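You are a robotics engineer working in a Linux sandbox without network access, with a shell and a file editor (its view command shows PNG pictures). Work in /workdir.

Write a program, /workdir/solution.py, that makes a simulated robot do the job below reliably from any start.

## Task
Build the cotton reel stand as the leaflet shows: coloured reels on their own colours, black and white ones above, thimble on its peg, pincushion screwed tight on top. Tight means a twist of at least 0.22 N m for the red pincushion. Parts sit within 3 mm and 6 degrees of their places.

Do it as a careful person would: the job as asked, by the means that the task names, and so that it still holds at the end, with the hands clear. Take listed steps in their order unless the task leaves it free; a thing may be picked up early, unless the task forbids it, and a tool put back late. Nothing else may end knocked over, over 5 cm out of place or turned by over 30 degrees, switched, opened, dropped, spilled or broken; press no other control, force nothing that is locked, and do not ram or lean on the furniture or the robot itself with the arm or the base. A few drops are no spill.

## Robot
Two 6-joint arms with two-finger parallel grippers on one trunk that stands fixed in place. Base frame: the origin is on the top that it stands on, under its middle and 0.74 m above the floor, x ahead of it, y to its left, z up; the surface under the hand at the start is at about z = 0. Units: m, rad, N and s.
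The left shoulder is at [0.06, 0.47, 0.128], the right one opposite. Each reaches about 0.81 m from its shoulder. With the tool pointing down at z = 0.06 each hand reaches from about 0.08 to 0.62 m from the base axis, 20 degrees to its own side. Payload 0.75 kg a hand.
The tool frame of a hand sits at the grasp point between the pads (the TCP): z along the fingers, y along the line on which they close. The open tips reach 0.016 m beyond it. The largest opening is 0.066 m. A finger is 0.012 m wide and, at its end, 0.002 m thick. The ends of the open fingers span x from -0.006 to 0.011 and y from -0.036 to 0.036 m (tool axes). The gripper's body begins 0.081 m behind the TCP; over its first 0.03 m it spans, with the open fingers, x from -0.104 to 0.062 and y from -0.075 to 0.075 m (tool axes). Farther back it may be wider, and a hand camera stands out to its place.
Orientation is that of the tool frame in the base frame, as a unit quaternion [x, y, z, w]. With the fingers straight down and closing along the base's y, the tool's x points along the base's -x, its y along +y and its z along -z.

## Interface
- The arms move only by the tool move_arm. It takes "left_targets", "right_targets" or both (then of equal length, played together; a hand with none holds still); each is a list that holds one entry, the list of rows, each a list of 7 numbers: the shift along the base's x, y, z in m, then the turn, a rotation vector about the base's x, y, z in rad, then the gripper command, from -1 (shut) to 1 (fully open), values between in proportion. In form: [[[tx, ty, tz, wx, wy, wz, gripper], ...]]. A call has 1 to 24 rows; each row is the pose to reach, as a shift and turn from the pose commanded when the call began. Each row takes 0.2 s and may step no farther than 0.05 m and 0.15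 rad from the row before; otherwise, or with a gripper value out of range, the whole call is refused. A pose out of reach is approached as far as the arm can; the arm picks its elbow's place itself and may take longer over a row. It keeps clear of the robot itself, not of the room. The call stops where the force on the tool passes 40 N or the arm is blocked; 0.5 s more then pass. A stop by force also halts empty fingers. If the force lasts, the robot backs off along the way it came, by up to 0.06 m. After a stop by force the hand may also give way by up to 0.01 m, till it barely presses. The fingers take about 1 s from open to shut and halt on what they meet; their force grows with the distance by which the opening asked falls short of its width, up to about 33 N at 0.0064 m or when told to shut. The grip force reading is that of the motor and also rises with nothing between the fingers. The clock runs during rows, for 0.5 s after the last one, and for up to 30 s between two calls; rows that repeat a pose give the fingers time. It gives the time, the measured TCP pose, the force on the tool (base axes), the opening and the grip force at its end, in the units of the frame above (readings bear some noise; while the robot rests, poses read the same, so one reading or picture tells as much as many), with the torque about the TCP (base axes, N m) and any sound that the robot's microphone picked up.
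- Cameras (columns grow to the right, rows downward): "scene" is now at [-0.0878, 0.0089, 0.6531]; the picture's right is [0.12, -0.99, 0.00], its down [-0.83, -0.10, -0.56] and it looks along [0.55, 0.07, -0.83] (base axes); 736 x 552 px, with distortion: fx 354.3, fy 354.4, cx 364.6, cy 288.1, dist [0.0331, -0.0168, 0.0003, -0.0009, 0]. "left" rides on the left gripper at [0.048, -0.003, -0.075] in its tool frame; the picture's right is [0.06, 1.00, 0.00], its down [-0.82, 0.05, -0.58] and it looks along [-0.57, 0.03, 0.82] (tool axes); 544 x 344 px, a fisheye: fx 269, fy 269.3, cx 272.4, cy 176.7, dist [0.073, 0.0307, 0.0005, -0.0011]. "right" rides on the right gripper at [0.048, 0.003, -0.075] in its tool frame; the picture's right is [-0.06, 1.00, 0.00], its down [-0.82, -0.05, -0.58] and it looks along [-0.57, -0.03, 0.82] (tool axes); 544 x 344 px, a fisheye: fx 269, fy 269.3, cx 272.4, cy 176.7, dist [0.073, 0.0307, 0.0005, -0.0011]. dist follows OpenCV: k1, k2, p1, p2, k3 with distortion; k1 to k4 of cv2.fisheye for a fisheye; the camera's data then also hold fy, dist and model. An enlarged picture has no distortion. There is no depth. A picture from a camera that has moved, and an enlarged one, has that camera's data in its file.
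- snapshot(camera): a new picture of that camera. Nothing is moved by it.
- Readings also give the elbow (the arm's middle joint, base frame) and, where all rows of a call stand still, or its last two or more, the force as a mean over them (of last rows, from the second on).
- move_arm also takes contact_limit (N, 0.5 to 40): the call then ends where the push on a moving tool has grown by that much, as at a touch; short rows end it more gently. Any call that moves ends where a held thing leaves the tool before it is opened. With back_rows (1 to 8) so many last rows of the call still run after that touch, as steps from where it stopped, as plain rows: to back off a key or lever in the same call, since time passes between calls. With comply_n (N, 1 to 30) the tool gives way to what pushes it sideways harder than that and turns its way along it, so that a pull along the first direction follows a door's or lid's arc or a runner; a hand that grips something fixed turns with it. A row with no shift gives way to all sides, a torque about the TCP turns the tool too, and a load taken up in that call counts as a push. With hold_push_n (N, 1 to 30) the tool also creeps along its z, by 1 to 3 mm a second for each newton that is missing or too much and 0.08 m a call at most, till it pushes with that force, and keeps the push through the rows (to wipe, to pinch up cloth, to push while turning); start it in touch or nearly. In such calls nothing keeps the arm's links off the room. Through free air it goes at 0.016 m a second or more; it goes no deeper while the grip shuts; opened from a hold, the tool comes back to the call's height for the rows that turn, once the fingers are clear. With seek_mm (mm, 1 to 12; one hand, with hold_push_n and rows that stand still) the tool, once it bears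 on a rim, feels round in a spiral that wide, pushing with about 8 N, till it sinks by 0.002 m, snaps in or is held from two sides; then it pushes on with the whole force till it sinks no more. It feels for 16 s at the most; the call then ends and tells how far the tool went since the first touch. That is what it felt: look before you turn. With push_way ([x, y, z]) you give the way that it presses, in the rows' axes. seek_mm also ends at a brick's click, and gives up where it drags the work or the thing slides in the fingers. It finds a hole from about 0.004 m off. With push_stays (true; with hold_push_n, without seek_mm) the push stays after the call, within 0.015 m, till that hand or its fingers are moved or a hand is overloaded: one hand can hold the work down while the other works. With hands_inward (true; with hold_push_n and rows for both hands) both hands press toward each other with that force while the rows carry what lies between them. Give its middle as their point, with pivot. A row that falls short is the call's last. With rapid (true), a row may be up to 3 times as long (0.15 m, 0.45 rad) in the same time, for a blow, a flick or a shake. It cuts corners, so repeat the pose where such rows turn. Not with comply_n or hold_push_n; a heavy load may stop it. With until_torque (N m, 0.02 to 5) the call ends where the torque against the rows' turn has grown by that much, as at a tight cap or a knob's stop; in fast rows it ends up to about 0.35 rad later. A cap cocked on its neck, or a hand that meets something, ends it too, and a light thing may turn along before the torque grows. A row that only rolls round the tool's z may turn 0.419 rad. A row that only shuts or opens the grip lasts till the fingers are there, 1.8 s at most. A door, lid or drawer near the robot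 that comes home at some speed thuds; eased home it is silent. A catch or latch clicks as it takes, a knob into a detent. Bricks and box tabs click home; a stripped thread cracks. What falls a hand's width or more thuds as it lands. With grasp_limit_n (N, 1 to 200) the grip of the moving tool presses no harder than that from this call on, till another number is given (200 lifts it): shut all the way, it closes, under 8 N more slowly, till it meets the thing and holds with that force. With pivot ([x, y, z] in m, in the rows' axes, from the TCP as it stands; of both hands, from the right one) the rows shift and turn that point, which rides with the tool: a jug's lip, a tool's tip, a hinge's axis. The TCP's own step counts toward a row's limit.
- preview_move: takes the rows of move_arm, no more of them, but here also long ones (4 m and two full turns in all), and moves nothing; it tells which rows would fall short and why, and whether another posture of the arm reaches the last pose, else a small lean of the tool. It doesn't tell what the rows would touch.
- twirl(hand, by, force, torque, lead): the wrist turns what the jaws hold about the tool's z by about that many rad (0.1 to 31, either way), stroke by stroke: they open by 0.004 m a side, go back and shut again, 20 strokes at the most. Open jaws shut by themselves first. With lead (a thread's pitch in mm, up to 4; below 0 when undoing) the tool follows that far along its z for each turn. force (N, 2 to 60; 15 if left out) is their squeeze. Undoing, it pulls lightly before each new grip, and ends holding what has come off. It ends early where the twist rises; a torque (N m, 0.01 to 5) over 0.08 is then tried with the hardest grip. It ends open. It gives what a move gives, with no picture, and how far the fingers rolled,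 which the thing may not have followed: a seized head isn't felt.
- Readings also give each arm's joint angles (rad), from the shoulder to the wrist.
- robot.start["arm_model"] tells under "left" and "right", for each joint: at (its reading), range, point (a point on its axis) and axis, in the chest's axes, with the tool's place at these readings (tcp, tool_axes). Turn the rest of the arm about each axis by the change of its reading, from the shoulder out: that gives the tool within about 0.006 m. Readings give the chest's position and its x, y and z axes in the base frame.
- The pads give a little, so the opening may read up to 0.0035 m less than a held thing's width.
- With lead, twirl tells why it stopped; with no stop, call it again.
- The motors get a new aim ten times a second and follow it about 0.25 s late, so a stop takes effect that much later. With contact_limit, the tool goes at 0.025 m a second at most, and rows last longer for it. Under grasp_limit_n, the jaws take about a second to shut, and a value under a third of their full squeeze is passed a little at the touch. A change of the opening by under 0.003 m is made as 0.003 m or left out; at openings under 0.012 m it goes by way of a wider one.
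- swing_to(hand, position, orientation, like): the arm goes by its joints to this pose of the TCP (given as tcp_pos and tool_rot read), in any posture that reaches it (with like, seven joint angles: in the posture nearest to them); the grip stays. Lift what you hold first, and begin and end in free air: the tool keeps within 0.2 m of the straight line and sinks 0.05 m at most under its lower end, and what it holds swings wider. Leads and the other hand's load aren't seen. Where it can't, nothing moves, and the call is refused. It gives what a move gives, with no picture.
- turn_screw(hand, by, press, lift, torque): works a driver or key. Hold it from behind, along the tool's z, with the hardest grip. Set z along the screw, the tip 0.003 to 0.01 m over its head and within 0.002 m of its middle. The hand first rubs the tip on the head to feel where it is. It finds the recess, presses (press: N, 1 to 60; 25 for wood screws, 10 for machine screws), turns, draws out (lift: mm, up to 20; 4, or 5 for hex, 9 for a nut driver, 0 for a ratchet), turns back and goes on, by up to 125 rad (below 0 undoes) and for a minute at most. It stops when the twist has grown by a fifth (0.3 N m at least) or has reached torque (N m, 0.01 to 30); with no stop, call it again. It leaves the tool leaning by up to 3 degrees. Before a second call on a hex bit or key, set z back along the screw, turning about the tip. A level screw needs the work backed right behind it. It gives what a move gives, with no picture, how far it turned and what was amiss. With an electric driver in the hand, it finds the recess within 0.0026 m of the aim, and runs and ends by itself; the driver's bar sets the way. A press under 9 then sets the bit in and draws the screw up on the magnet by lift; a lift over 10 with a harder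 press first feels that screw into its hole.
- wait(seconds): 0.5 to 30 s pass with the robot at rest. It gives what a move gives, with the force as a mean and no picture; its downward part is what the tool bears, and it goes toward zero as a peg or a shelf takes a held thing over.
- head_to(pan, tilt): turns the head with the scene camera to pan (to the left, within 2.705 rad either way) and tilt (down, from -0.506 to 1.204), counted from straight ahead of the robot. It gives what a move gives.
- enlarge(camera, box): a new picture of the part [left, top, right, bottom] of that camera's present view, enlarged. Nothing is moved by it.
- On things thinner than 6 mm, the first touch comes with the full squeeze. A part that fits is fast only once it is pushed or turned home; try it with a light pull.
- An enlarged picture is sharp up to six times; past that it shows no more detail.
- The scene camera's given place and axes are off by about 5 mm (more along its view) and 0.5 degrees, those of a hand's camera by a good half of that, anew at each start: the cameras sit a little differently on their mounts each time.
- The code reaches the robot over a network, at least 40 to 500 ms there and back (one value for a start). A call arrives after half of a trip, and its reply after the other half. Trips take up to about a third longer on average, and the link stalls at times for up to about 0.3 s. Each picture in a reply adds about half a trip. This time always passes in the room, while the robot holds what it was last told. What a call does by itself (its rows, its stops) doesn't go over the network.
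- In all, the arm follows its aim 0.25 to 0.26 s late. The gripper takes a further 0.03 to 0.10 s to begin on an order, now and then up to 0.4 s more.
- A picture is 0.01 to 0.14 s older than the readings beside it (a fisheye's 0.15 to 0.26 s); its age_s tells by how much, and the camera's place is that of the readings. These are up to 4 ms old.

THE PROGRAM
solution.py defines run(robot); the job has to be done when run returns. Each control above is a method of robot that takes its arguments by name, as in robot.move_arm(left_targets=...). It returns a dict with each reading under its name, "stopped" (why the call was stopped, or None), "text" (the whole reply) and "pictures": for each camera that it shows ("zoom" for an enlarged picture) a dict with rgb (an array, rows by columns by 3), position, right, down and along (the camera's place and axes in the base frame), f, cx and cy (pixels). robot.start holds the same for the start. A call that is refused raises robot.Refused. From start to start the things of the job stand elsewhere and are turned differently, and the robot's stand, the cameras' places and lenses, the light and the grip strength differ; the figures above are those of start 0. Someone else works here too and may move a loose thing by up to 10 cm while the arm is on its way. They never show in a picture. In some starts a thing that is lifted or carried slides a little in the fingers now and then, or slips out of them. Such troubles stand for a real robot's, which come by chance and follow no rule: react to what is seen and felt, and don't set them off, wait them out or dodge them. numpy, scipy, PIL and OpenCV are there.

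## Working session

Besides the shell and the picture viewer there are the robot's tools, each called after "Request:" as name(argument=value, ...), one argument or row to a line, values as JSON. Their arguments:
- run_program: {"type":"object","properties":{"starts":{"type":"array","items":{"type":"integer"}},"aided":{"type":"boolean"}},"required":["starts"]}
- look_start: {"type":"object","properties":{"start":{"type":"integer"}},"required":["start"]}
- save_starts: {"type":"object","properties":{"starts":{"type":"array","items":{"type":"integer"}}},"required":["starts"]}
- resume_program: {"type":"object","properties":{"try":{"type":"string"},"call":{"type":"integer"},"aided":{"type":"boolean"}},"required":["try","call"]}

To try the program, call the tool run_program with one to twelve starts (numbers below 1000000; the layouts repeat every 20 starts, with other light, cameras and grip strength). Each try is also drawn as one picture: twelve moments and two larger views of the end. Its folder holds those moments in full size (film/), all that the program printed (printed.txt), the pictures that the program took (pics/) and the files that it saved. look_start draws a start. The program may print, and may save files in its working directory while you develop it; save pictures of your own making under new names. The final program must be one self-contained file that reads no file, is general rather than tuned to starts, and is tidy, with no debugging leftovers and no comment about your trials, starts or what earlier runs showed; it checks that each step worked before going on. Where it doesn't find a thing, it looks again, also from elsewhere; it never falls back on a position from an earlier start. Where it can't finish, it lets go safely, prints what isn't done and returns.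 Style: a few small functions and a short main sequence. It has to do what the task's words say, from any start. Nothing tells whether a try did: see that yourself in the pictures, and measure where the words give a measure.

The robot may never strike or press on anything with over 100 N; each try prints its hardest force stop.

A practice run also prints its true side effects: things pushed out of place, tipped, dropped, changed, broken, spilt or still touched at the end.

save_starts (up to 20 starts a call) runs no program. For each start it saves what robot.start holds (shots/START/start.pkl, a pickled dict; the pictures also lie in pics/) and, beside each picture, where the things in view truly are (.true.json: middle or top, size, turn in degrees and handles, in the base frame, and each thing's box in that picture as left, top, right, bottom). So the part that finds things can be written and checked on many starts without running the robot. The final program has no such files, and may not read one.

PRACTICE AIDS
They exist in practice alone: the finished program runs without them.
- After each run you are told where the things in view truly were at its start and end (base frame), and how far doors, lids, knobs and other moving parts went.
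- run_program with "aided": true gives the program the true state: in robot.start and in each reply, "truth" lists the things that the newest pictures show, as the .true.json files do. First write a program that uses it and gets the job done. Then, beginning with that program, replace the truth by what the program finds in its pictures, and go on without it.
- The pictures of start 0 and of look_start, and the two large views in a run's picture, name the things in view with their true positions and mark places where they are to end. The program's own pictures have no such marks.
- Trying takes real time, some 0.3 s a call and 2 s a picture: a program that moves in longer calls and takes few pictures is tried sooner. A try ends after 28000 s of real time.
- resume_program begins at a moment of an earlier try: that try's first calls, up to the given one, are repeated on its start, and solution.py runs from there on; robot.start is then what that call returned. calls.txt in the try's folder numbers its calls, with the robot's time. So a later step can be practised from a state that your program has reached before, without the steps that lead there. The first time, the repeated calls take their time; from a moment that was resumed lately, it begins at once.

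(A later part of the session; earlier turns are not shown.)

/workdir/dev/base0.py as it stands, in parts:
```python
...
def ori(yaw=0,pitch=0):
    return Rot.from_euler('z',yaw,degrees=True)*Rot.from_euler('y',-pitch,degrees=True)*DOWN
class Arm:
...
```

Request:
run_program(
  starts=[7],
  aided=true,
)

```text
start 7: the program ran to its end; ended at 48 s after 42 calls; force stops 0; side effects: none; picture: runs/003_start7/film.png
truly, at the start (base frame, m): reel stand foot middle [0.273, 0.05, 0.087], turned -92.0 degrees; red cotton reel middle [0.221, 0.248, 0.021], turned -158.0 degrees; orange cotton reel middle [0.482, -0.337, 0.021], turned -90.0 degrees; yellow cotton reel middle [0.348, 0.316, 0.021], turned 137.0 degrees; green cotton reel middle [0.068, 0.136, 0.021], turned -49.0 degrees; teal cotton reel middle [0.466, -0.027, 0.021], turned 98.0 degrees; blue cotton reel middle [0.199, 0.434, 0.021], turned 49.0 degrees; purple cotton reel middle [0.45, 0.182, 0.021], turned -2.0 degrees; pink cotton reel middle [0.409, 0.338, 0.021], turned 17.0 degrees; white cotton reel middle [0.29, -0.156, 0.021], turned 69.0 degrees; black cotton reel middle [0.268, 0.44, 0.021], turned 115.0 degrees; white cotton reel middle [0.289, 0.256, 0.021], turned -96.0 degrees; black cotton reel middle [0.069, 0.203, 0.021], turned -162.0 degrees; silver thimble middle [0.48, 0.349, 0.012], turned 100.0 degrees; long turned pillar middle [0.361, -0.274, 0.034], turned -102.0 degrees; round tier middle [0.242, -0.362, 0.02], turned 112.0 degrees
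truly, at the end (base frame, m): reel stand foot middle [0.273, 0.05, 0.087], turned -92.0 degrees; red cotton reel middle [0.221, 0.248, 0.021], turned -158.0 degrees; orange cotton reel middle [0.482, -0.337, 0.021], turned -90.0 degrees; yellow cotton reel middle [0.348, 0.316, 0.021], turned 137.0 degrees; green cotton reel middle [0.068, 0.136, 0.021], turned -49.0 degrees; teal cotton reel middle [0.466, -0.027, 0.021], turned 98.0 degrees; blue cotton reel middle [0.199, 0.434, 0.021], turned 49.0 degrees; purple cotton reel middle [0.45, 0.182, 0.021], turned -2.0 degrees; pink cotton reel middle [0.409, 0.338, 0.021], turned 17.0 degrees; white cotton reel middle [0.29, -0.156, 0.021], turned 69.0 degrees; black cotton reel middle [0.268, 0.44, 0.021], turned 115.0 degrees; white cotton reel middle [0.289, 0.256, 0.021], turned -96.0 degrees; black cotton reel middle [0.069, 0.203, 0.021], turned -162.0 degrees; silver thimble middle [0.48, 0.349, 0.012], turned 100.0 degrees; long turned pillar middle [0.361, -0.274, 0.034], turned -102.0 degrees; round tier middle [0.242, -0.362, 0.02], turned 112.0 degrees
-0.9, -0.5] w 0.0659 None t 39.9 real 0.4 []
right cmd [0.2925 0.0557 0.245 ] err mm [  1.6 -33.8  -3.2] deg [ 6.1493 -3.9986  0.0168] F [0.3, -2.0, 0.0] w 0.0659 None t 40.8 real 0.4 []
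right cmd [0.2925 0.0557 0.244 ] err mm [  1.6 -33.6  -2.2] deg [ 6.2485 -3.9412  0.0168] F [-0.4, -1.9, -0.1] w 0.0659 None t 41.7 real 0.4 []
right cmd [0.2925 0.0557 0.243 ] err mm [  1.6 -33.6  -1.6] deg [ 6.1493 -3.9986  0.0168] F [-1.2, -1.3, 0.4] w 0.0659 None t 42.6 real 0.7 []
right cmd [0.2925 0.0557 0.242 ] err mm [  1.1 -33.3  -0.7] deg [ 6.1493 -3.9986  0.0168] F [-0.3, -1.2, 1.2] w 0.0659 None t 43.5 real 0.4 []
right cmd [0.2925 0.0557 0.241 ] err mm [  1.3 -32.6   0.1] deg [ 6.4048 -3.9829  0.0168] F [0.1, -1.4, 1.8] w 0.0659 None t 44.4 real 0.4 []
right cmd [0.2925 0.0557 0.24  ] err mm [  1.6 -31.6  -0.1] deg [ 6.5039 -3.9255  0.0168] F [-0.3, -0.5, 1.9] w 0.0659 None t 45.3 real 0.4 []
0.66 times; it has an f, cx and cy of its own {'position': array([ 0.2628, -0.0238,  0.3077]), 'right': array([-0.8339,  0.5519,  0.0023]), 'down': array([0.4068, 0.6118, 0.6784]), 'along': array([ 0.3731,  0.5667, -0.7346]), 'f': 176.3, 'cx': 272.5, 'cy': 277.7, 'age_s': 0.231}
3.74 times; it has an f, cx and cy of its own {'position': array([ 0.2628, -0.0238,  0.3076]), 'right': array([-0.8339,  0.5519,  0.0022]), 'down': array([0.4069, 0.6119, 0.6783]), 'along': array([ 0.373 ,  0.5666, -0.7347]), 'f': 1005.5, 'cx': 281.4, 'cy': 376.4, 'age_s': 0.234}
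time_s: 47.1
left_tcp_pos: [0.3305, 0.3287, 0.2998]
left_tool_rot: [0.001, 1.0, 0.003, -0.004]
left_force: [0.3, -0.2, -0.3]
left_mean force: [0.1, 0.25, -0.04]
left_torque: [0.01, 0.02, -0.01]
left_gripper_width: 0.0659
left_finger_force: 0.1
left_joint angles: [0.482, -0.148, 0.0, 1.497, 0.0, 1.803, 0.48]
left_elbow: [0.0729, 0.4631, 0.4339]
right_tcp_pos: [0.2941, 0.0242, 0.2395]
right_tool_rot: [-0.499, 0.864, 0.032, 0.058]
right_force: [-0.6, -0.2, 1.1]
right_mean force: [0.22, -0.21, 1.06]
right_torque: [-0.12, 0.02, 0.0]
right_gripper_width: 0.0659
right_finger_force: 0.0
right_joint angles: [1.134, 0.826, 0.0, 0.222, -0.017, 1.963, 0.079]
right_elbow: [0.17, -0.234, 0.2879]
chest position: [0.0001, -0.0001, 0.1281]
chest axes: [[1.0, 0.0, 0.0], [0.0, 1.0, 0.0], [0.0, 0.0, 1.0]]
head pan, tilt: [-0.07, 1.171] 0.6037502288818359
taken 0.8303585052490234
right hand would fall short: row 1 (row 1: the arm is stretched; short by 0.705 m and 0.0 rad; no clear posture reaches the last pose from here) 0.20746827125549316
```

```bash
cd /workdir; ls runs/003*; cut -c1-230 runs/003*/printed.txt | grep -v "^left_" | head -90
```

```text
calls.txt
film
film.png
log.pkl
pics
printed.txt
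solution.py
right cmd [ 0.22 -0.2   0.28] err mm [ 0.  -3.8  0.4] deg [-0.6875 -0.4584  0.2292] F [-2.2, -2.6, -2.9] w 0.0659 None t 2.2 real 1.0 []
time_s: 2.2
right_tcp_pos: [0.22, -0.2038, 0.2804]
right_tool_rot: [-0.002, 1.0, -0.006, 0.004]
right_force: [-2.2, -2.6, -2.9]
right_torque: [0.13, -0.01, 0.02]
right_gripper_width: 0.0659
right_finger_force: 0.0
right_joint angles: [1.038, -0.145, 0.0, 1.56, -0.012, 1.733, 1.031]
right_elbow: [0.0679, -0.4571, 0.4332]
right joints allow a turn about the tool's z of: [1.92, -4.014]
chest position: [0.0001, -0.0001, 0.1281]
chest axes: [[1.0, 0.0, 0.0], [0.0, 1.0, 0.0], [0.0, 0.0, 1.0]]
head pan, tilt: [-0.07, 1.171]
right cmd [0.2125 0.0507 0.24  ] err mm [  2.1 -29.1   2.5] deg [-0.9167 -0.5729  0.2292] F [-0.9, -3.4, -0.3] w 0.0659 None t 4.2 real 0.9 []
right cmd [0.2125 0.0507 0.15  ] err mm [  1.4 -33.6  -6.2] deg [-2.177  -0.3437  0.2292] F [3.5, 10.3, 1.1] w 0.0659 None t 5.9 real 0.7 []
right cmd [0.2175 0.0507 0.1   ] err mm [  2.1 -32.6   5.5] deg [-0.8021 -0.8021  0.    ] F [0.1, 2.7, 1.7] w 0.0659 None t 7.5 real 0.9 []
right cmd [0.2175 0.0507 0.2   ] err mm [  2.3 -28.4 -11.3] deg [-2.6141 -0.1582  0.0116] F [0.1, 0.1, -3.0] w 0.0659 None t 9.3 real 0.8 []
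right cmd [0.2175 0.0507 0.12  ] err mm [  2.6 -29.9   3.9] deg [-0.8045 -0.3796 -0.0969] F [0.2, 1.9, 3.3] w 0.0659 None t 10.8 real 0.6 []
right cmd [ 0.2925 -0.0243  0.2   ] err mm [  1.2 -31.8   1.7] deg [-0.1412 -0.2139 -0.2544] F [-4.1, -7.3, -2.6] w 0.0659 None t 13.7 real 1.3 []
right cmd [ 0.2925 -0.0243  0.11  ] err mm [  2.  -30.6   6.4] deg [ 0.2293 -0.3972 -0.0978] F [1.2, 0.9, 3.1] w 0.0659 None t 15.4 real 1.0 []
right cmd [ 0.2925 -0.0243  0.11  ] err mm [  1.6 -30.9   2.9] deg [ 0.081   0.4052 -0.3242] F [0.0, -1.4, 1.3] w 0.0659 None t 17.3 real 0.8 []
right cmd [ 0.2925 -0.0243  0.2   ] err mm [  3.  -29.2  -4.7] deg [-0.8923  0.4486  0.1058] F [2.4, 4.7, 0.5] w 0.0659 None t 19.7 real 1.0 []
right cmd [0.2925 0.0507 0.24  ] err mm [  1.3 -29.9  -0.7] deg [-0.2985  0.084   0.2195] F [-2.6, -6.6, -2.8] w 0.0659 None t 21.1 real 0.9 []
right cmd [0.2925 0.0507 0.24  ] err mm [  2.1 -28.6   1.4] deg [ 6.3033 -4.0389 -0.1398] F [-1.9, -3.2, -1.3] w 0.0659 None t 22.7 real 0.7 []
right cmd [0.2935 0.0507 0.24  ] err mm [  1.8 -28.8   0.1] deg [ 6.2462 -3.9397 -0.1398] F [0.2, 1.1, 0.4] w 0.0659 None t 23.7 real 0.4 []
right cmd [0.2945 0.0507 0.24  ] err mm [  1.5 -29.    1.2] deg [ 6.3033 -4.0389 -0.1398] F [-2.2, -3.6, 0.5] w 0.0659 None t 24.6 real 0.4 []
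right cmd [0.2955 0.0507 0.24  ] err mm [  1.  -28.9   0.3] deg [ 6.3033 -4.0389 -0.1398] F [-1.0, -2.3, 0.4] w 0.0659 None t 25.4 real 0.4 []
right cmd [0.2965 0.0507 0.24  ] err mm [  0.6 -29.3   0.1] deg [ 6.2462 -3.9397 -0.1398] F [-0.6, -1.9, -0.5] w 0.0659 None t 26.3 real 0.7 []
right cmd [0.2975 0.0507 0.24  ] err mm [  0.3 -29.2   0.3] deg [ 6.2462 -3.9397 -0.1398] F [-0.6, 0.0, 0.8] w 0.0659 None t 27.2 real 0.4 []
right cmd [0.2965 0.0507 0.24  ] err mm [  1.4 -29.2   0.2] deg [ 6.2462 -3.9397 -0.1398] F [-1.2, -2.6, -0.1] w 0.0659 None t 28.1 real 0.4 []
right cmd [0.2955 0.0507 0.24  ] err mm [  2.4 -29.1  -3.9] deg [ 5.8344 -3.9137 -0.1398] F [1.5, 2.4, 0.8] w 0.0659 None t 29.1 real 0.4 []
right cmd [0.2945 0.0507 0.24  ] err mm [  3.5 -28.2 -12.2] deg [ 5.1367 -3.3915 -0.1399] F [3.8, 7.9, 2.2] w 0.0659 None t 29.9 real 0.4 []
right cmd [0.2935 0.0507 0.24  ] err mm [  4.1 -28.5  -8.9] deg [ 5.4048 -3.6299 -0.0405] F [0.0, -2.3, -2.1] w 0.0659 None t 30.9 real 0.4 []
right cmd [0.2925 0.0507 0.24  ] err mm [  4.4 -27.9 -12.3] deg [ 5.1341 -3.3898 -0.0405] F [3.3, 6.8, 0.5] w 0.0659 None t 31.9 real 0.7 []
right cmd [0.2925 0.0517 0.24  ] err mm [  3.8 -29.1 -10.1] deg [ 5.3476 -3.5308 -0.0405] F [0.1, -1.1, -2.0] w 0.0659 None t 32.7 real 0.4 []
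right cmd [0.2925 0.0527 0.24  ] err mm [  3.2 -31.    0.4] deg [ 6.3056 -4.0404  0.0168] F [-2.8, -3.8, -0.8] w 0.0659 None t 33.6 real 0.4 []
right cmd [0.2925 0.0537 0.24  ] err mm [  3.3 -31.4  -0.5] deg [ 6.3056 -4.0404  0.0168] F [-1.8, -4.9, -1.5] w 0.0659 None t 34.5 real 0.4 []
right cmd [0.2925 0.0547 0.24  ] err mm [  2.9 -31.9  -0.2] deg [ 6.3056 -4.0404  0.0168] F [-1.0, -3.8, -1.9] w 0.0659 None t 35.4 real 0.4 []
right cmd [0.2925 0.0557 0.24  ] err mm [  2.6 -32.5  -0.4] deg [ 6.3056 -4.0404  0.0168] F [-1.1, -2.0, 0.4] w 0.0659 None t 36.4 real 0.5 []
right cmd [0.2925 0.0557 0.241 ] err mm [  2.5 -32.7  -1.4] deg [ 6.3056 -4.0404  0.0168] F [-1.6, -2.8, -0.2] w 0.0659 None t 37.2 real 0.7 []
right cmd [0.2925 0.0557 0.242 ] err mm [  2.4 -33.   -1.7] deg [ 6.3056 -4.0404  0.0168] F [-1.6, -2.8, -0.1] w 0.0659 None t 38.1 real 0.5 []
right cmd [0.2925 0.0557 0.243 ] err mm [  2.4 -32.9  -2.7] deg [ 6.3056 -4.0404  0.0168] F [-0.5, -1.5, 0.0] w 0.0659 None t 39.1 real 0.5 []
right cmd [0.2925 0.0557 0.244 ] err mm [  1.8 -33.1  -2. ] deg [ 6.4619 -4.0821  0.0168] F [0.1, -0.9, -0.5] w 0.0659 None t 39.9 real 0.4 []
right cmd [0.2925 0.0557 0.245 ] err mm [  1.6 -33.8  -3.2] deg [ 6.1493 -3.9986  0.0168] F [0.3, -2.0, 0.0] w 0.0659 None t 40.8 real 0.4 []
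right cmd [0.2925 0.0557 0.244 ] err mm [  1.6 -33.6  -2.2] deg [ 6.2485 -3.9412  0.0168] F [-0.4, -1.9, -0.1] w 0.0659 None t 41.7 real 0.4 []
right cmd [0.2925 0.0557 0.243 ] err mm [  1.6 -33.6  -1.6] deg [ 6.1493 -3.9986  0.0168] F [-1.2, -1.3, 0.4] w 0.0659 None t 42.6 real 0.7 []
right cmd [0.2925 0.0557 0.242 ] err mm [  1.1 -33.3  -0.7] deg [ 6.1493 -3.9986  0.0168] F [-0.3, -1.2, 1.2] w 0.0659 None t 43.5 real 0.4 []
right cmd [0.2925 0.0557 0.241 ] err mm [  1.3 -32.6   0.1] deg [ 6.4048 -3.9829  0.0168] F [0.1, -1.4, 1.8] w 0.0659 None t 44.4 real 0.4 []
right cmd [0.2925 0.0557 0.24  ] err mm [  1.6 -31.6  -0.1] deg [ 6.5039 -3.9255  0.0168] F [-0.3, -0.5, 1.9] w 0.0659 None t 45.3 real 0.4 []
0.66 times; it has an f, cx and cy of its own {'position': array([ 0.2628, -0.0238,  0.3077]), 'right': array([-0.8339,  0.5519,  0.0023]), 'down': array([0.4068, 0.6118, 0.6784]), 'along': array([ 0.3731,  0.5667, -0.7346]), 'f':
3.74 times; it has an f, cx and cy of its own {'position': array([ 0.2628, -0.0238,  0.3076]), 'right': array([-0.8339,  0.5519,  0.0022]), 'down': array([0.4069, 0.6119, 0.6783]), 'along': array([ 0.373 ,  0.5666, -0.7347]), 'f':
time_s: 47.1
right_tcp_pos: [0.2941, 0.0242, 0.2395]
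right_tool_rot: [-0.499, 0.864, 0.032, 0.058]
right_force: [-0.6, -0.2, 1.1]
right_mean force: [0.22, -0.21, 1.06]
right_torque: [-0.12, 0.02, 0.0]
right_gripper_width: 0.0659
right_finger_force: 0.0
right_joint angles: [1.134, 0.826, 0.0, 0.222, -0.017, 1.963, 0.079]
right_elbow: [0.17, -0.234, 0.2879]
chest position: [0.0001, -0.0001, 0.1281]
chest axes: [[1.0, 0.0, 0.0], [0.0, 1.0, 0.0], [0.0, 0.0, 1.0]]
head pan, tilt: [-0.07, 1.171] 0.6037502288818359
taken 0.8303585052490234
right hand would fall short: row 1 (row 1: the arm is stretched; short by 0.705 m and 0.0 rad; no clear posture reaches the last pose from here) 0.20746827125549316
```

```bash
cd /workdir; cat >> dev/base0.py <<'E'
class Kin:
    def __init__(s,start,h):
        m=start['arm_model'][h];k=[0,1,3,4,5,6]
        s.at=np.array(m['at'])[k];s.rng=np.array(m['range'])[k]
        c=np.array(start['chest position']);s.pt=np.array(m['point'])[k]+c
        s.ax=np.array(m['axis'])[k];s.ax/=np.linalg.norm(s.ax,axis=1)[:,None]
        s.tcp=np.array(m['tcp'])+c;s.R=Rot.from_matrix(np.array(m['tool_axes']).T).as_matrix()
    def fk(s,q):
        R=np.eye(3);t=np.zeros(3);P=[];A=[]
        for p,a,d in zip(s.pt,s.ax,q-s.at):
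            P.append(R@p+t);A.append(R@a)
            R=R@Rot.from_rotvec(a*d).as_matrix();t=P[-1]-R@p
        p=R@s.tcp+t;A=np.array(A)
        return p,R@s.R,np.hstack([np.cross(A,p-np.array(P)),A]).T
    def ik(s,p,R,q=None):
        q=s.at.copy() if q is None else q.copy()
        for i in range(60):
            p1,R1,J=s.fk(q);e=np.r_[p-p1,Rot.from_matrix(R@R1.T).as_rotvec()]
            if np.abs(e).max()<1e-6:break
            d=np.linalg.solve(J.T@J+1e-6*np.eye(6),J.T@e);q=np.clip(q+d*min(1,.3/np.abs(d).max()),s.rng[:,0],s.rng[:,1])
        return q,np.abs(e).max()
E
cat dev/base0.py > solution.py; cat >> solution.py <<'E'
def run(robot):
    import builtins
    log=[]
    A=Arm(robot,'left');B=Arm(robot,'right')
    def go(*a,**k):
        r=A.go(*a,**k);log.append((A.p.copy(),A.R.as_matrix(),r))
    c=np.array([0.2925,0.0507,0])
    go([0.2,0.2,0.25],ori(-60,30))
    r=robot.enlarge(camera='scene',box=[60,60,330,300])
    for p,yaw,pitch in [([-0.02,0.075,0.2],-60,30),([-0.02,0.075,0.12],-60,30),([-0.02,0.075,0.09],-60,30),([-0.075,0,0.13],-45,30),([-0.075,0.0,0.24],-60,30),([0,0,0.24],-60,30),([0,0,0.24],-60,45),([-0.02,0.075,0.2],-60,0),([-0.02,0.075,0.15],-60,30)]:
        go(c+p,ori(yaw,pitch),hold=2)
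        robot.snapshot(camera='left')
    r=robot.enlarge(camera='scene',box=[100,60,370,300])
    for d in [[1,0,0]]*8+[[-1,0,0]]*8+[[0,1,0]]*8+[[0,-1,0]]*8+[[0,0,1]]*8+[[0,0,-1]]*8:
        go(A.p+np.array(d)*1.5e-3)
    for i in range(4): go()
    for d in [[0,0,20],[0,0,-20],[0,0,-20],[0,0,20],[20,0,0],[-20,0,0],[0,20,0],[0,-20,0]]:
        go(A.p+np.array(d)*1e-3);go();go()
    go([0.25,0.1,0.3],ori(-90,70));robot.enlarge(camera='scene',box=[100,60,400,300])
    go([0.25,0.1,0.3],ori(-90,0),g=0);robot.enlarge(camera='scene',box=[100,0,400,240]);robot.snapshot(camera='left')
    B.go([0.25,-0.15,0.3],ori(90,30));robot.snapshot(camera='right')
    pickle.dump((robot.start,log),open('log.pkl','wb'))
E
```

```text
(no output)
```

Request:
run_program(
  starts=[7],
)

```text
start 7: the program ran to its end; ended at 99 s after 104 calls; force stops 0; side effects: none; picture: runs/004_start7/film.png
truly, at the start (base frame, m): reel stand foot middle [0.273, 0.05, 0.087], turned -92.0 degrees; red cotton reel middle [0.221, 0.248, 0.021], turned -158.0 degrees; orange cotton reel middle [0.482, -0.337, 0.021], turned -90.0 degrees; yellow cotton reel middle [0.348, 0.316, 0.021], turned 137.0 degrees; green cotton reel middle [0.068, 0.136, 0.021], turned -49.0 degrees; teal cotton reel middle [0.466, -0.027, 0.021], turned 98.0 degrees; blue cotton reel middle [0.199, 0.434, 0.021], turned 49.0 degrees; purple cotton reel middle [0.45, 0.182, 0.021], turned -2.0 degrees; pink cotton reel middle [0.409, 0.338, 0.021], turned 17.0 degrees; white cotton reel middle [0.29, -0.156, 0.021], turned 69.0 degrees; black cotton reel middle [0.268, 0.44, 0.021], turned 115.0 degrees; white cotton reel middle [0.289, 0.256, 0.021], turned -96.0 degrees; black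 cotton reel middle [0.069, 0.203, 0.021], turned -162.0 degrees; silver thimble middle [0.48, 0.349, 0.012], turned 100.0 degrees; long turned pillar middle [0.361, -0.274, 0.034], turned -102.0 degrees; round tier middle [0.242, -0.362, 0.02], turned 112.0 degrees
truly, at the end (base frame, m): reel stand foot middle [0.273, 0.05, 0.087], turned -92.0 degrees; red cotton reel middle [0.221, 0.248, 0.021], turned -158.0 degrees; orange cotton reel middle [0.482, -0.337, 0.021], turned -90.0 degrees; yellow cotton reel middle [0.348, 0.316, 0.021], turned 137.0 degrees; green cotton reel middle [0.068, 0.136, 0.021], turned -49.0 degrees; teal cotton reel middle [0.466, -0.027, 0.021], turned 98.0 degrees; blue cotton reel middle [0.199, 0.434, 0.021], turned 49.0 degrees; purple cotton reel middle [0.45, 0.182, 0.021], turned -2.0 degrees; pink cotton reel middle [0.409, 0.338, 0.021], turned 17.0 degrees; white cotton reel middle [0.29, -0.156, 0.021], turned 69.0 degrees; black cotton reel middle [0.268, 0.44, 0.021], turned 115.0 degrees; white cotton reel middle [0.289, 0.256, 0.021], turned -96.0 degrees; black cotton reel middle [0.069, 0.203, 0.021], turned -162.0 degrees; silver thimble middle [0.48, 0.349, 0.012], turned 100.0 degrees; long turned pillar middle [0.361, -0.274, 0.034], turned -102.0 degrees; round tier middle [0.242, -0.362, 0.02], turned 112.0 degrees
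.4 []
left cmd [0.2725 0.1257 0.15  ] err mm [ -2.3   3.2 -11. ] deg [ 0.7559  1.0384 -0.3637] F [0.6, -0.5, -3.1] w 0.0659 None t 77.3 real 0.4 []
left cmd [0.2725 0.1257 0.15  ] err mm [ -2.3   3.2 -10.6] deg [ 0.7559  1.0384 -0.3637] F [1.4, -1.0, -3.4] w 0.0659 None t 78.2 real 0.4 []
left cmd [0.2725 0.1257 0.15  ] err mm [ -2.2   3.1 -10.4] deg [ 0.7559  1.0384 -0.3637] F [1.2, -0.6, -4.2] w 0.0659 None t 79.1 real 0.6 []
left cmd [0.2925 0.1257 0.15  ] err mm [-3.6  3.4 -3. ] deg [-0.0297  0.4012 -0.3369] F [-2.4, 3.4, -1.0] w 0.0659 None t 80.0 real 0.4 []
left cmd [0.2925 0.1257 0.15  ] err mm [-3.5  2.9 -3. ] deg [-0.0702  0.5524 -0.3775] F [-3.2, 3.7, -1.2] w 0.0659 None t 80.9 real 0.4 []
left cmd [0.2925 0.1257 0.15  ] err mm [-3.3  2.7 -3. ] deg [-0.0702  0.5524 -0.3775] F [-2.4, 3.2, -0.4] w 0.0659 None t 81.8 real 0.4 []
left cmd [0.2725 0.1257 0.15  ] err mm [-0.6  1.6 -6. ] deg [ 0.3468  0.8913 -0.1789] F [3.7, -4.3, 0.3] w 0.0659 None t 82.7 real 0.4 []
left cmd [0.2725 0.1257 0.15  ] err mm [-0.6  1.9 -6.5] deg [ 0.4427  0.836  -0.1532] F [3.1, -3.7, -0.1] w 0.0659 None t 83.6 real 0.4 []
left cmd [0.2725 0.1257 0.15  ] err mm [-0.6  2.  -6.5] deg [ 0.4427  0.836  -0.1532] F [3.1, -4.5, -0.2] w 0.0659 None t 84.5 real 0.6 []
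left cmd [0.2725 0.1457 0.15  ] err mm [-1.5  0.7 -5.4] deg [ 0.4238  0.6846 -0.3853] F [2.0, -4.6, 0.2] w 0.0659 None t 85.4 real 0.4 []
left cmd [0.2725 0.1457 0.15  ] err mm [-1.9  1.1 -5.8] deg [ 0.4538  0.7958 -0.3045] F [3.0, -4.9, 0.1] w 0.0659 None t 86.3 real 0.4 []
left cmd [0.2725 0.1457 0.15  ] err mm [-1.9  1.2 -5.8] deg [ 0.4538  0.7958 -0.3045] F [2.2, -4.6, 0.0] w 0.0659 None t 87.3 real 0.4 []
left cmd [0.2725 0.1257 0.15  ] err mm [-3.3  6.  -3.5] deg [ 0.0593  0.6737 -0.0642] F [-1.8, 3.3, -0.9] w 0.0659 None t 88.2 real 0.4 []
left cmd [0.2725 0.1257 0.15  ] err mm [-3.   5.7 -3.6] deg [ 0.0702  0.6334 -0.2154] F [-1.5, 3.6, -1.5] w 0.0659 None t 89.1 real 0.4 []
left cmd [0.2725 0.1257 0.15  ] err mm [-2.9  5.6 -3.5] deg [ 0.0702  0.6334 -0.2154] F [-1.2, 3.3, -0.2] w 0.0659 None t 90.0 real 0.6 []
left cmd [0.25 0.1  0.3 ] err mm [-0.6  0.7 -8.2] deg [ 0.8453  0.9089 -0.5375] F [-0.4, 0.3, -2.4] w 0.0659 None t 92.1 real 1.0 []
left cmd [0.25 0.1  0.3 ] err mm [-0.7  1.  -1.7] deg [-0.081   1.0535  0.1621] F [-2.1, 5.3, -3.6] w 0.0331 None t 94.9 real 1.1 []
right cmd [ 0.25 -0.15  0.3 ] err mm [-0.8 -2.4 -2.4] deg [-0.5129  0.7518 -0.3017] F [-3.0, -3.2, -1.9] w 0.0659 None t 98.5 real 1.4 []
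```

```bash
cd /workdir; cat > dev/mont.py <<'E'
import sys,cv2,numpy as np
def mont(files,cols,out='/tmp/a.png',scale=1,label=True):
    ims=[cv2.imread(f) if isinstance(f,str) else f for f in files]
    h=max(i.shape[0] for i in ims);w=max(i.shape[1] for i in ims)
    rows=(len(ims)+cols-1)//cols
    M=np.zeros((rows*h,cols*w,3),np.uint8)
    for k,i in enumerate(ims):
        y,x=k//cols*h,k%cols*w
        M[y:y+i.shape[0],x:x+i.shape[1]]=i
        if label and isinstance(files[k],str): cv2.putText(M,files[k].split('/')[-1][:-4],(x+3,y+16),0,0.55,(0,255,255),2)
    if scale!=1: M=cv2.resize(M,None,fx=scale,fy=scale,interpolation=cv2.INTER_AREA)
    cv2.imwrite(out,M)
if __name__=='__main__':
    mont(sys.argv[4:],int(sys.argv[2]),sys.argv[1],float(sys.argv[3]))
E
R=$(ls -d runs/004*); ls $R/pics/*.png | tr '\n' ' '; python3 dev/mont.py /tmp/a.png 3 1 $(ls $R/pics/*left.png | tail -n +2 | head -9); python3 dev/mont.py /tmp/b.png 2 1 $R/pics/*zoom.png
python3 - <<'E'
import sys;sys.path.insert(0,'dev')
from base0 import *
import glob
st,log=pickle.load(open(glob.glob('runs/004*/log.pkl')[0],'rb'))
K=Kin(st,'left');q=None
for p,R,r in log:
    q,e=K.ik(p,R,q)
    qm=np.array(r['left_joint angles'])[[0,1,3,4,5,6]]
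    print(np.round(p*1e3,1),'e',np.round((r['left_tcp_pos']-p)*1e3,1),'dq',np.round((qm-q)*1e3).astype(int),'qc',np.round(q[:3]*1e3).astype(int),'F',r['left_force'])
E
```

```text
runs/004_start7/pics/000_left.png runs/004_start7/pics/000_right.png runs/004_start7/pics/000_scene.png runs/004_start7/pics/002_zoom.png runs/004_start7/pics/004_left.png runs/004_start7/pics/007_left.png runs/004_start7/pics/009_left.png runs/004_start7/pics/011_left.png runs/004_start7/pics/014_left.png runs/004_start7/pics/016_left.png runs/004_start7/pics/018_left.png runs/004_start7/pics/021_left.png runs/004_start7/pics/023_left.png runs/004_start7/pics/024_zoom.png runs/004_start7/pics/115_zoom.png runs/004_start7/pics/118_zoom.png runs/004_start7/pics/119_left.png runs/004_start7/pics/121_right.png [200. 200. 250.] e [-0.3 -1.7 -0.1] dq [ -3  11 -11  11   9   1] qc [1115 -514 2070] F [1.1, -3.6, 2.2]
[272.5 125.7 200. ] e [-3.2  2.8 -1.7] dq [-1 -5  9 11  8 -7] qc [1008 -161 1935] F [-2.2, 3.6, -0.4]
[272.5 125.7 120. ] e [-0.1 -0.9  5.9] dq [ -1  -7 -12   8  16  -1] qc [1008  -70 2120] F [-0.1, -0.7, 2.0]
[272.5 125.7  90. ] e [-0.9 -0.7  4.4] dq [ -1  -8  -7  14  14 -10] qc [1008  -16 2173] F [-0.2, -1.3, 1.5]
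[217.5  50.7 130. ] e [-0.7  4.  -1.9] dq [-2 -7 16  1 -4 -4] qc [1327   82 1897] F [-1.2, 5.6, -0.8]
[217.5  50.7 240. ] e [ -1.6   0.6 -11.3] dq [-1 12 16  9 -3 -2] qc [1258  -31 1658] F [0.6, 0.1, -3.5]
[292.5  50.7 240. ] e [-2.1  1.9 -2.2] dq [-1 -4 10  8 -2 -4] qc [1069   67 1538] F [-3.2, 4.0, -2.7]
[292.5  50.7 240. ] e [ 0.7 -1.7 -9.4] dq [ -4  20  -1  18   3 -17] qc [1072  -58 1795] F [2.9, -5.9, -0.1]
[272.5 125.7 200. ] e [-2.4  1.6  0.1] dq [-2 -9 11  9 -2 -5] qc [1018  154 1469] F [-3.3, 3.4, -2.3]
[272.5 125.7 150. ] e [-1.  -0.9 -4.4] dq [ -1  17  -9  11  14 -13] qc [1008 -113 2058] F [2.7, -5.6, -0.4]
[274.  125.7 150. ] e [-1.9 -0.3 -3.9] dq [  1  12  -5  11  12 -14] qc [1004 -110 2056] F [2.2, -4.9, 0.5]
[275.5 125.7 150. ] e [-1.8  0.6 -4.2] dq [  0  10  -2  13  12 -15] qc [1000 -108 2053] F [2.1, -3.5, -0.8]
[277.  125.7 150. ] e [-2.   1.3 -4.1] dq [ -1   7   1  13  11 -17] qc [ 996 -105 2050] F [0.3, -0.7, -0.3]
[278.5 125.7 150. ] e [-2.2  1.9 -4.2] dq [ -2   4   4  15  11 -18] qc [ 992 -102 2047] F [-0.4, -1.8, -0.5]
[280.  125.7 150. ] e [-3.3  2.3 -3.8] dq [ -2   2   7  14  10 -15] qc [ 988 -100 2044] F [0.0, 0.2, -0.6]
[281.5 125.7 150. ] e [-4.2  2.5 -3.7] dq [  0  -1  10  12  10 -12] qc [ 984  -97 2041] F [-0.5, 0.7, -0.5]
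[283.  125.7 150. ] e [-4.   3.4 -3.6] dq [ -1  -4  11  12   9 -16] qc [ 980  -94 2038] F [-1.5, 2.3, -0.6]
[284.5 125.7 150. ] e [-3.7  3.2 -2.3] dq [ -2  -6  11  13   9 -17] qc [ 976  -92 2035] F [-2.6, 3.3, -0.8]
[283.  125.7 150. ] e [-1.8  3.2 -2.1] dq [ -6  -4   8  18   9 -23] qc [ 980  -94 2038] F [-1.7, 1.3, -0.4]
[281.5 125.7 150. ] e [-0.7  2.9 -2.1] dq [ -8  -1   3  17  10 -21] qc [ 984  -97 2041] F [0.8, 0.7, 0.1]
[280.  125.7 150. ] e [-0.6  2.1 -1.6] dq [ -7   2   0  19  10 -20] qc [ 988 -100 2044] F [0.9, -0.6, 0.2]
[278.5 125.7 150. ] e [ 0.3  1.7 -1.8] dq [ -9   4  -1  19  11 -22] qc [ 992 -102 2047] F [2.2, -3.2, 1.2]
[277.  125.7 150. ] e [ 0.3  0.9 -1.9] dq [ -8   7  -4  18  11 -21] qc [ 996 -105 2050] F [1.7, -2.2, 0.7]
[275.5 125.7 150. ] e [-0.3  0.7 -2.8] dq [ -5  10  -6  16  10 -18] qc [1000 -108 2053] F [2.7, -3.4, 0.8]
[274.  125.7 150. ] e [ 0.7  1.  -3.8] dq [ -9  11  -5  18  10 -22] qc [1004 -110 2056] F [3.6, -3.9, -0.7]
[272.5 125.7 150. ] e [ 0.6  1.  -5.6] dq [ -8  14   1  20   3 -21] qc [1008 -113 2058] F [3.4, -3.9, 0.7]
[272.5 127.2 150. ] e [-0.2  0.3 -4.9] dq [ -6  12   0  18   2 -16] qc [1006 -117 2063] F [3.6, -4.6, -0.2]
[272.5 128.7 150. ] e [-1.  -0.1 -4.8] dq [ -3  11  -1  16   2 -13] qc [1003 -121 2067] F [2.8, -4.2, -0.4]
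[272.5 130.2 150. ] e [-1.4 -1.2 -5.2] dq [  0  15  -1  14   2 -15] qc [1000 -125 2071] F [3.1, -4.6, 0.7]
[272.5 131.7 150. ] e [-1.5 -1.3 -4.3] dq [  0  14  -3  14   2 -14] qc [ 998 -129 2076] F [2.9, -5.4, -1.1]
[272.5 133.2 150. ] e [-1.5 -0.7 -5.1] dq [  0  13  -1  16   2 -15] qc [ 995 -133 2080] F [1.4, -3.6, 0.3]
[272.5 134.7 150. ] e [-2.3 -1.1 -5.3] dq [  1  13   0  14   3 -13] qc [ 992 -137 2084] F [2.4, -3.3, -0.4]
[272.5 136.2 150. ] e [-1.6 -1.4 -5. ] dq [  1  14  -2  15   3 -14] qc [ 989 -141 2089] F [2.0, -4.1, -0.2]
[272.5 137.7 150. ] e [-2.5 -0.3 -4.9] dq [  2  11   1  14   3 -13] qc [ 986 -145 2093] F [2.2, -4.3, 0.6]
[272.5 136.2 150. ] e [-2.5  1.3 -4.9] dq [ -1   7   7  17   3 -18] qc [ 989 -141 2089] F [1.1, -1.5, -0.7]
[272.5 134.7 150. ] e [-2.5  2.8 -4.8] dq [ -4   1  12  19   3 -18] qc [ 992 -137 2084] F [0.3, -0.8, -0.4]
[272.5 133.2 150. ] e [-2.4  4.2 -4.6] dq [ -7  -3  14  21   1 -22] qc [ 995 -133 2080] F [-0.9, 1.9, -0.9]
[272.5 131.7 150. ] e [-1.7  4.6 -3.2] dq [-10  -7  15  23   1 -24] qc [ 998 -129 2076] F [-1.6, 3.3, -0.7]
[272.5 130.2 150. ] e [-2.1  4.6 -1.8] dq [ -9  -9  16  21   1 -22] qc [1000 -125 2071] F [-2.6, 4.4, -0.4]
[272.5 128.7 150. ] e [-1.8  4.6 -1.6] dq [ -8 -12  15  21   1 -20] qc [1003 -121 2067] F [-1.7, 3.5, -0.9]
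[272.5 127.2 150. ] e [-1.3  5.  -2.7] dq [-11  -7  16  23   1 -24] qc [1006 -117 2063] F [-1.5, 3.3, -0.2]
[272.5 125.7 150. ] e [-1.7  5.2 -3.1] dq [-10  -9  17  21   0 -23] qc [1008 -113 2058] F [-2.3, 3.3, 0.0]
[272.5 125.7 151.5] e [-1.3  4.6 -3.8] dq [-10  -8  18  21  -5 -21] qc [1008 -114 2055] F [-2.3, 3.9, -1.6]
[272.5 125.7 153. ] e [-1.4  4.4 -4.3] dq [-10  -6  18  21  -5 -22] qc [1008 -116 2052] F [-2.2, 2.4, -1.2]
[272.5 125.7 154.5] e [-1.1  4.1 -4.6] dq [-10  -2  17  21  -5 -22] qc [1008 -118 2048] F [-1.8, 2.6, -1.4]
[272.5 125.7 156. ] e [-1.1  3.9 -5.2] dq [-10   0  16  21  -6 -21] qc [1008 -120 2045] F [-0.1, 1.5, -2.7]
[272.5 125.7 157.5] e [-1.2  3.9 -5.6] dq [ -8   2  17  19  -4 -17] qc [1008 -122 2041] F [0.0, 1.3, -2.7]
[272.5 125.7 159. ] e [-1.7  3.8 -6.6] dq [ -6   1  16  17  -3 -17] qc [1008 -123 2038] F [-0.4, 1.1, -2.1]
[272.5 125.7 160.5] e [-1.9  3.8 -7.7] dq [ -6   3  18  17  -7 -16] qc [1008 -125 2035] F [-0.7, 0.4, -2.7]
[272.5 125.7 162. ] e [-1.5  3.2 -7.7] dq [ -6   5  16  17  -6 -16] qc [1008 -127 2031] F [-1.1, 0.8, -3.1]
[272.5 125.7 160.5] e [-1.5  3.1 -6. ] dq [ -6   3  12  17  -1 -16] qc [1008 -125 2035] F [0.5, -0.6, -1.5]
[272.5 125.7 159. ] e [-1.4  2.5 -4.2] dq [ -6   1   9  17   0 -15] qc [1008 -123 2038] F [0.6, -0.2, 0.5]
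[272.5 125.7 157.5] e [-0.7  1.9 -2. ] dq [ -6   0   6  17   0 -15] qc [1008 -122 2041] F [1.4, -0.4, 0.1]
[272.5 125.7 156. ] e [-0.4  1.5 -0.6] dq [ -6  -2   4  17   1 -15] qc [1008 -120 2045] F [1.8, -1.1, 2.3]
[272.5 125.7 154.5] e [-0.7  1.8 -0.4] dq [ -6  -4   6  16   0 -15] qc [1008 -118 2048] F [0.7, -2.8, 2.2]
[272.5 125.7 153. ] e [-0.4  1.4  1.1] dq [ -6  -6   2  16   2 -15] qc [1008 -116 2052] F [0.8, -1.3, 0.8]
[272.5 125.7 151.5] e [-0.1  1.1  2.5] dq [ -6  -8   1  16   3 -14] qc [1008 -114 2055] F [0.4, -0.2, 2.0]
[272.5 125.7 150. ] e [-0.5  1.7  2.4] dq [ -6  -9   3  16   3 -16] qc [1008 -113 2058] F [0.2, 0.0, 2.3]
[272.5 125.7 150. ] e [-0.5  1.7  2.2] dq [ -6  -9   3  16   3 -16] qc [1008 -113 2058] F [-0.9, 0.8, 0.8]
[272.5 125.7 150. ] e [-0.6  1.8  2. ] dq [ -6  -9   3  16   3 -16] qc [1008 -113 2058] F [-0.8, 0.0, 1.7]
[272.5 125.7 150. ] e [-0.8  2.   1.7] dq [ -6  -9   5  16   3 -16] qc [1008 -113 2058] F [0.1, 0.1, 2.8]
[272.5 125.7 150. ] e [-0.8  2.1  1.6] dq [ -6  -9   5  16   3 -16] qc [1008 -113 2058] F [-0.1, 0.4, 0.7]
[272.5 125.7 170. ] e [ -1.9   2.8 -10.2] dq [ -6  11  16  18  -5 -17] qc [1008 -135 2012] F [1.6, -0.7, -3.0]
[272.5 125.7 170. ] e [-1.9  2.8 -9.8] dq [ -6  11  16  18  -3 -17] qc [1008 -135 2012] F [0.4, -0.3, -3.0]
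[272.5 125.7 170. ] e [-1.8  2.6 -9.5] dq [ -6   9  14  18  -3 -17] qc [1008 -135 2012] F [1.0, -0.2, -2.5]
[272.5 125.7 150. ] e [-1.   1.7  3. ] dq [ -6 -11   3  18   3 -21] qc [1008 -113 2058] F [0.3, -0.6, 3.1]
[272.5 125.7 150. ] e [-1.1  1.8  2.5] dq [ -6  -9   5  20   1 -21] qc [1008 -113 2058] F [-0.7, -0.6, 2.3]
[272.5 125.7 150. ] e [-1.2  1.8  2.1] dq [ -6  -9   5  20   1 -21] qc [1008 -113 2058] F [-0.1, 0.2, 2.2]
[272.5 125.7 130. ] e [-1.1  2.   2.7] dq [ -6 -13   6  20   3 -24] qc [1008  -85 2101] F [-0.5, 0.7, 2.2]
[272.5 125.7 130. ] e [-1.2  2.3  1.1] dq [ -6 -11   7  22   0 -26] qc [1008  -85 2101] F [-0.3, 1.3, 1.5]
[272.5 125.7 130. ] e [-1.2  2.3  1. ] dq [ -6 -11   7  22   0 -26] qc [1008  -85 2101] F [-1.1, -0.2, 2.7]
[272.5 125.7 150. ] e [ -2.3   3.2 -11. ] dq [ -6  12  21  23  -9 -25] qc [1008 -113 2058] F [0.6, -0.5, -3.1]
[272.5 125.7 150. ] e [ -2.3   3.2 -10.6] dq [ -6  12  19  23  -7 -25] qc [1008 -113 2058] F [1.4, -1.0, -3.4]
[272.5 125.7 150. ] e [ -2.2   3.1 -10.4] dq [ -6  12  19  23  -7 -25] qc [1008 -113 2058] F [1.2, -0.6, -4.2]
[292.5 125.7 150. ] e [-3.6  3.4 -3. ] dq [ -2  -9  20  14  -6 -16] qc [ 955  -77 2019] F [-2.4, 3.4, -1.0]
[292.5 125.7 150. ] e [-3.5  2.9 -3. ] dq [ -2  -9  18  20  -6 -19] qc [ 955  -77 2019] F [-3.2, 3.7, -1.2]
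[292.5 125.7 150. ] e [-3.3  2.7 -3. ] dq [ -2  -9  18  20  -6 -19] qc [ 955  -77 2019] F [-2.4, 3.2, -0.4]
[272.5 125.7 150. ] e [-0.6  1.6 -6. ] dq [ -8  10   7  23   0 -23] qc [1008 -113 2058] F [3.7, -4.3, 0.3]
[272.5 125.7 150. ] e [-0.6  1.9 -6.5] dq [ -8  10   8  21  -2 -23] qc [1008 -113 2058] F [3.1, -3.7, -0.1]
[272.5 125.7 150. ] e [-0.6  2.  -6.5] dq [ -8   8   8  21  -2 -23] qc [1008 -113 2058] F [3.1, -4.5, -0.2]
[272.5 145.7 150. ] e [-1.5  0.7 -5.4] dq [ -2   9   6  16  -2 -17] qc [ 971 -166 2115] F [2.0, -4.6, 0.2]
[272.5 145.7 150. ] e [-1.9  1.1 -5.8] dq [ -2   9   7  16  -2 -17] qc [ 971 -166 2115] F [3.0, -4.9, 0.1]
[272.5 145.7 150. ] e [-1.9  1.2 -5.8] dq [ -2   7   9  16  -2 -17] qc [ 971 -166 2115] F [2.2, -4.6, 0.0]
[272.5 125.7 150. ] e [-3.3  6.  -3.5] dq [ -8 -13  24  23  -4 -23] qc [1008 -113 2058] F [-1.8, 3.3, -0.9]
[272.5 125.7 150. ] e [-3.   5.7 -3.6] dq [ -8 -11  24  21  -4 -21] qc [1008 -113 2058] F [-1.5, 3.6, -1.5]
[272.5 125.7 150. ] e [-2.9  5.6 -3.5] dq [ -8 -11  22  21  -4 -21] qc [1008 -113 2058] F [-1.2, 3.3, -0.2]
[250. 100. 300.] e [-0.6  0.7 -8.2] dq [-4 11  7 -4 15  1] qc [ 765 -294 2080] F [-0.4, 0.3, -2.4]
[250. 100. 300.] e [-0.7  1.  -1.7] dq [-9  0  6 17  0  0] qc [1096  248  999] F [-2.1, 5.3, -3.6]
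```

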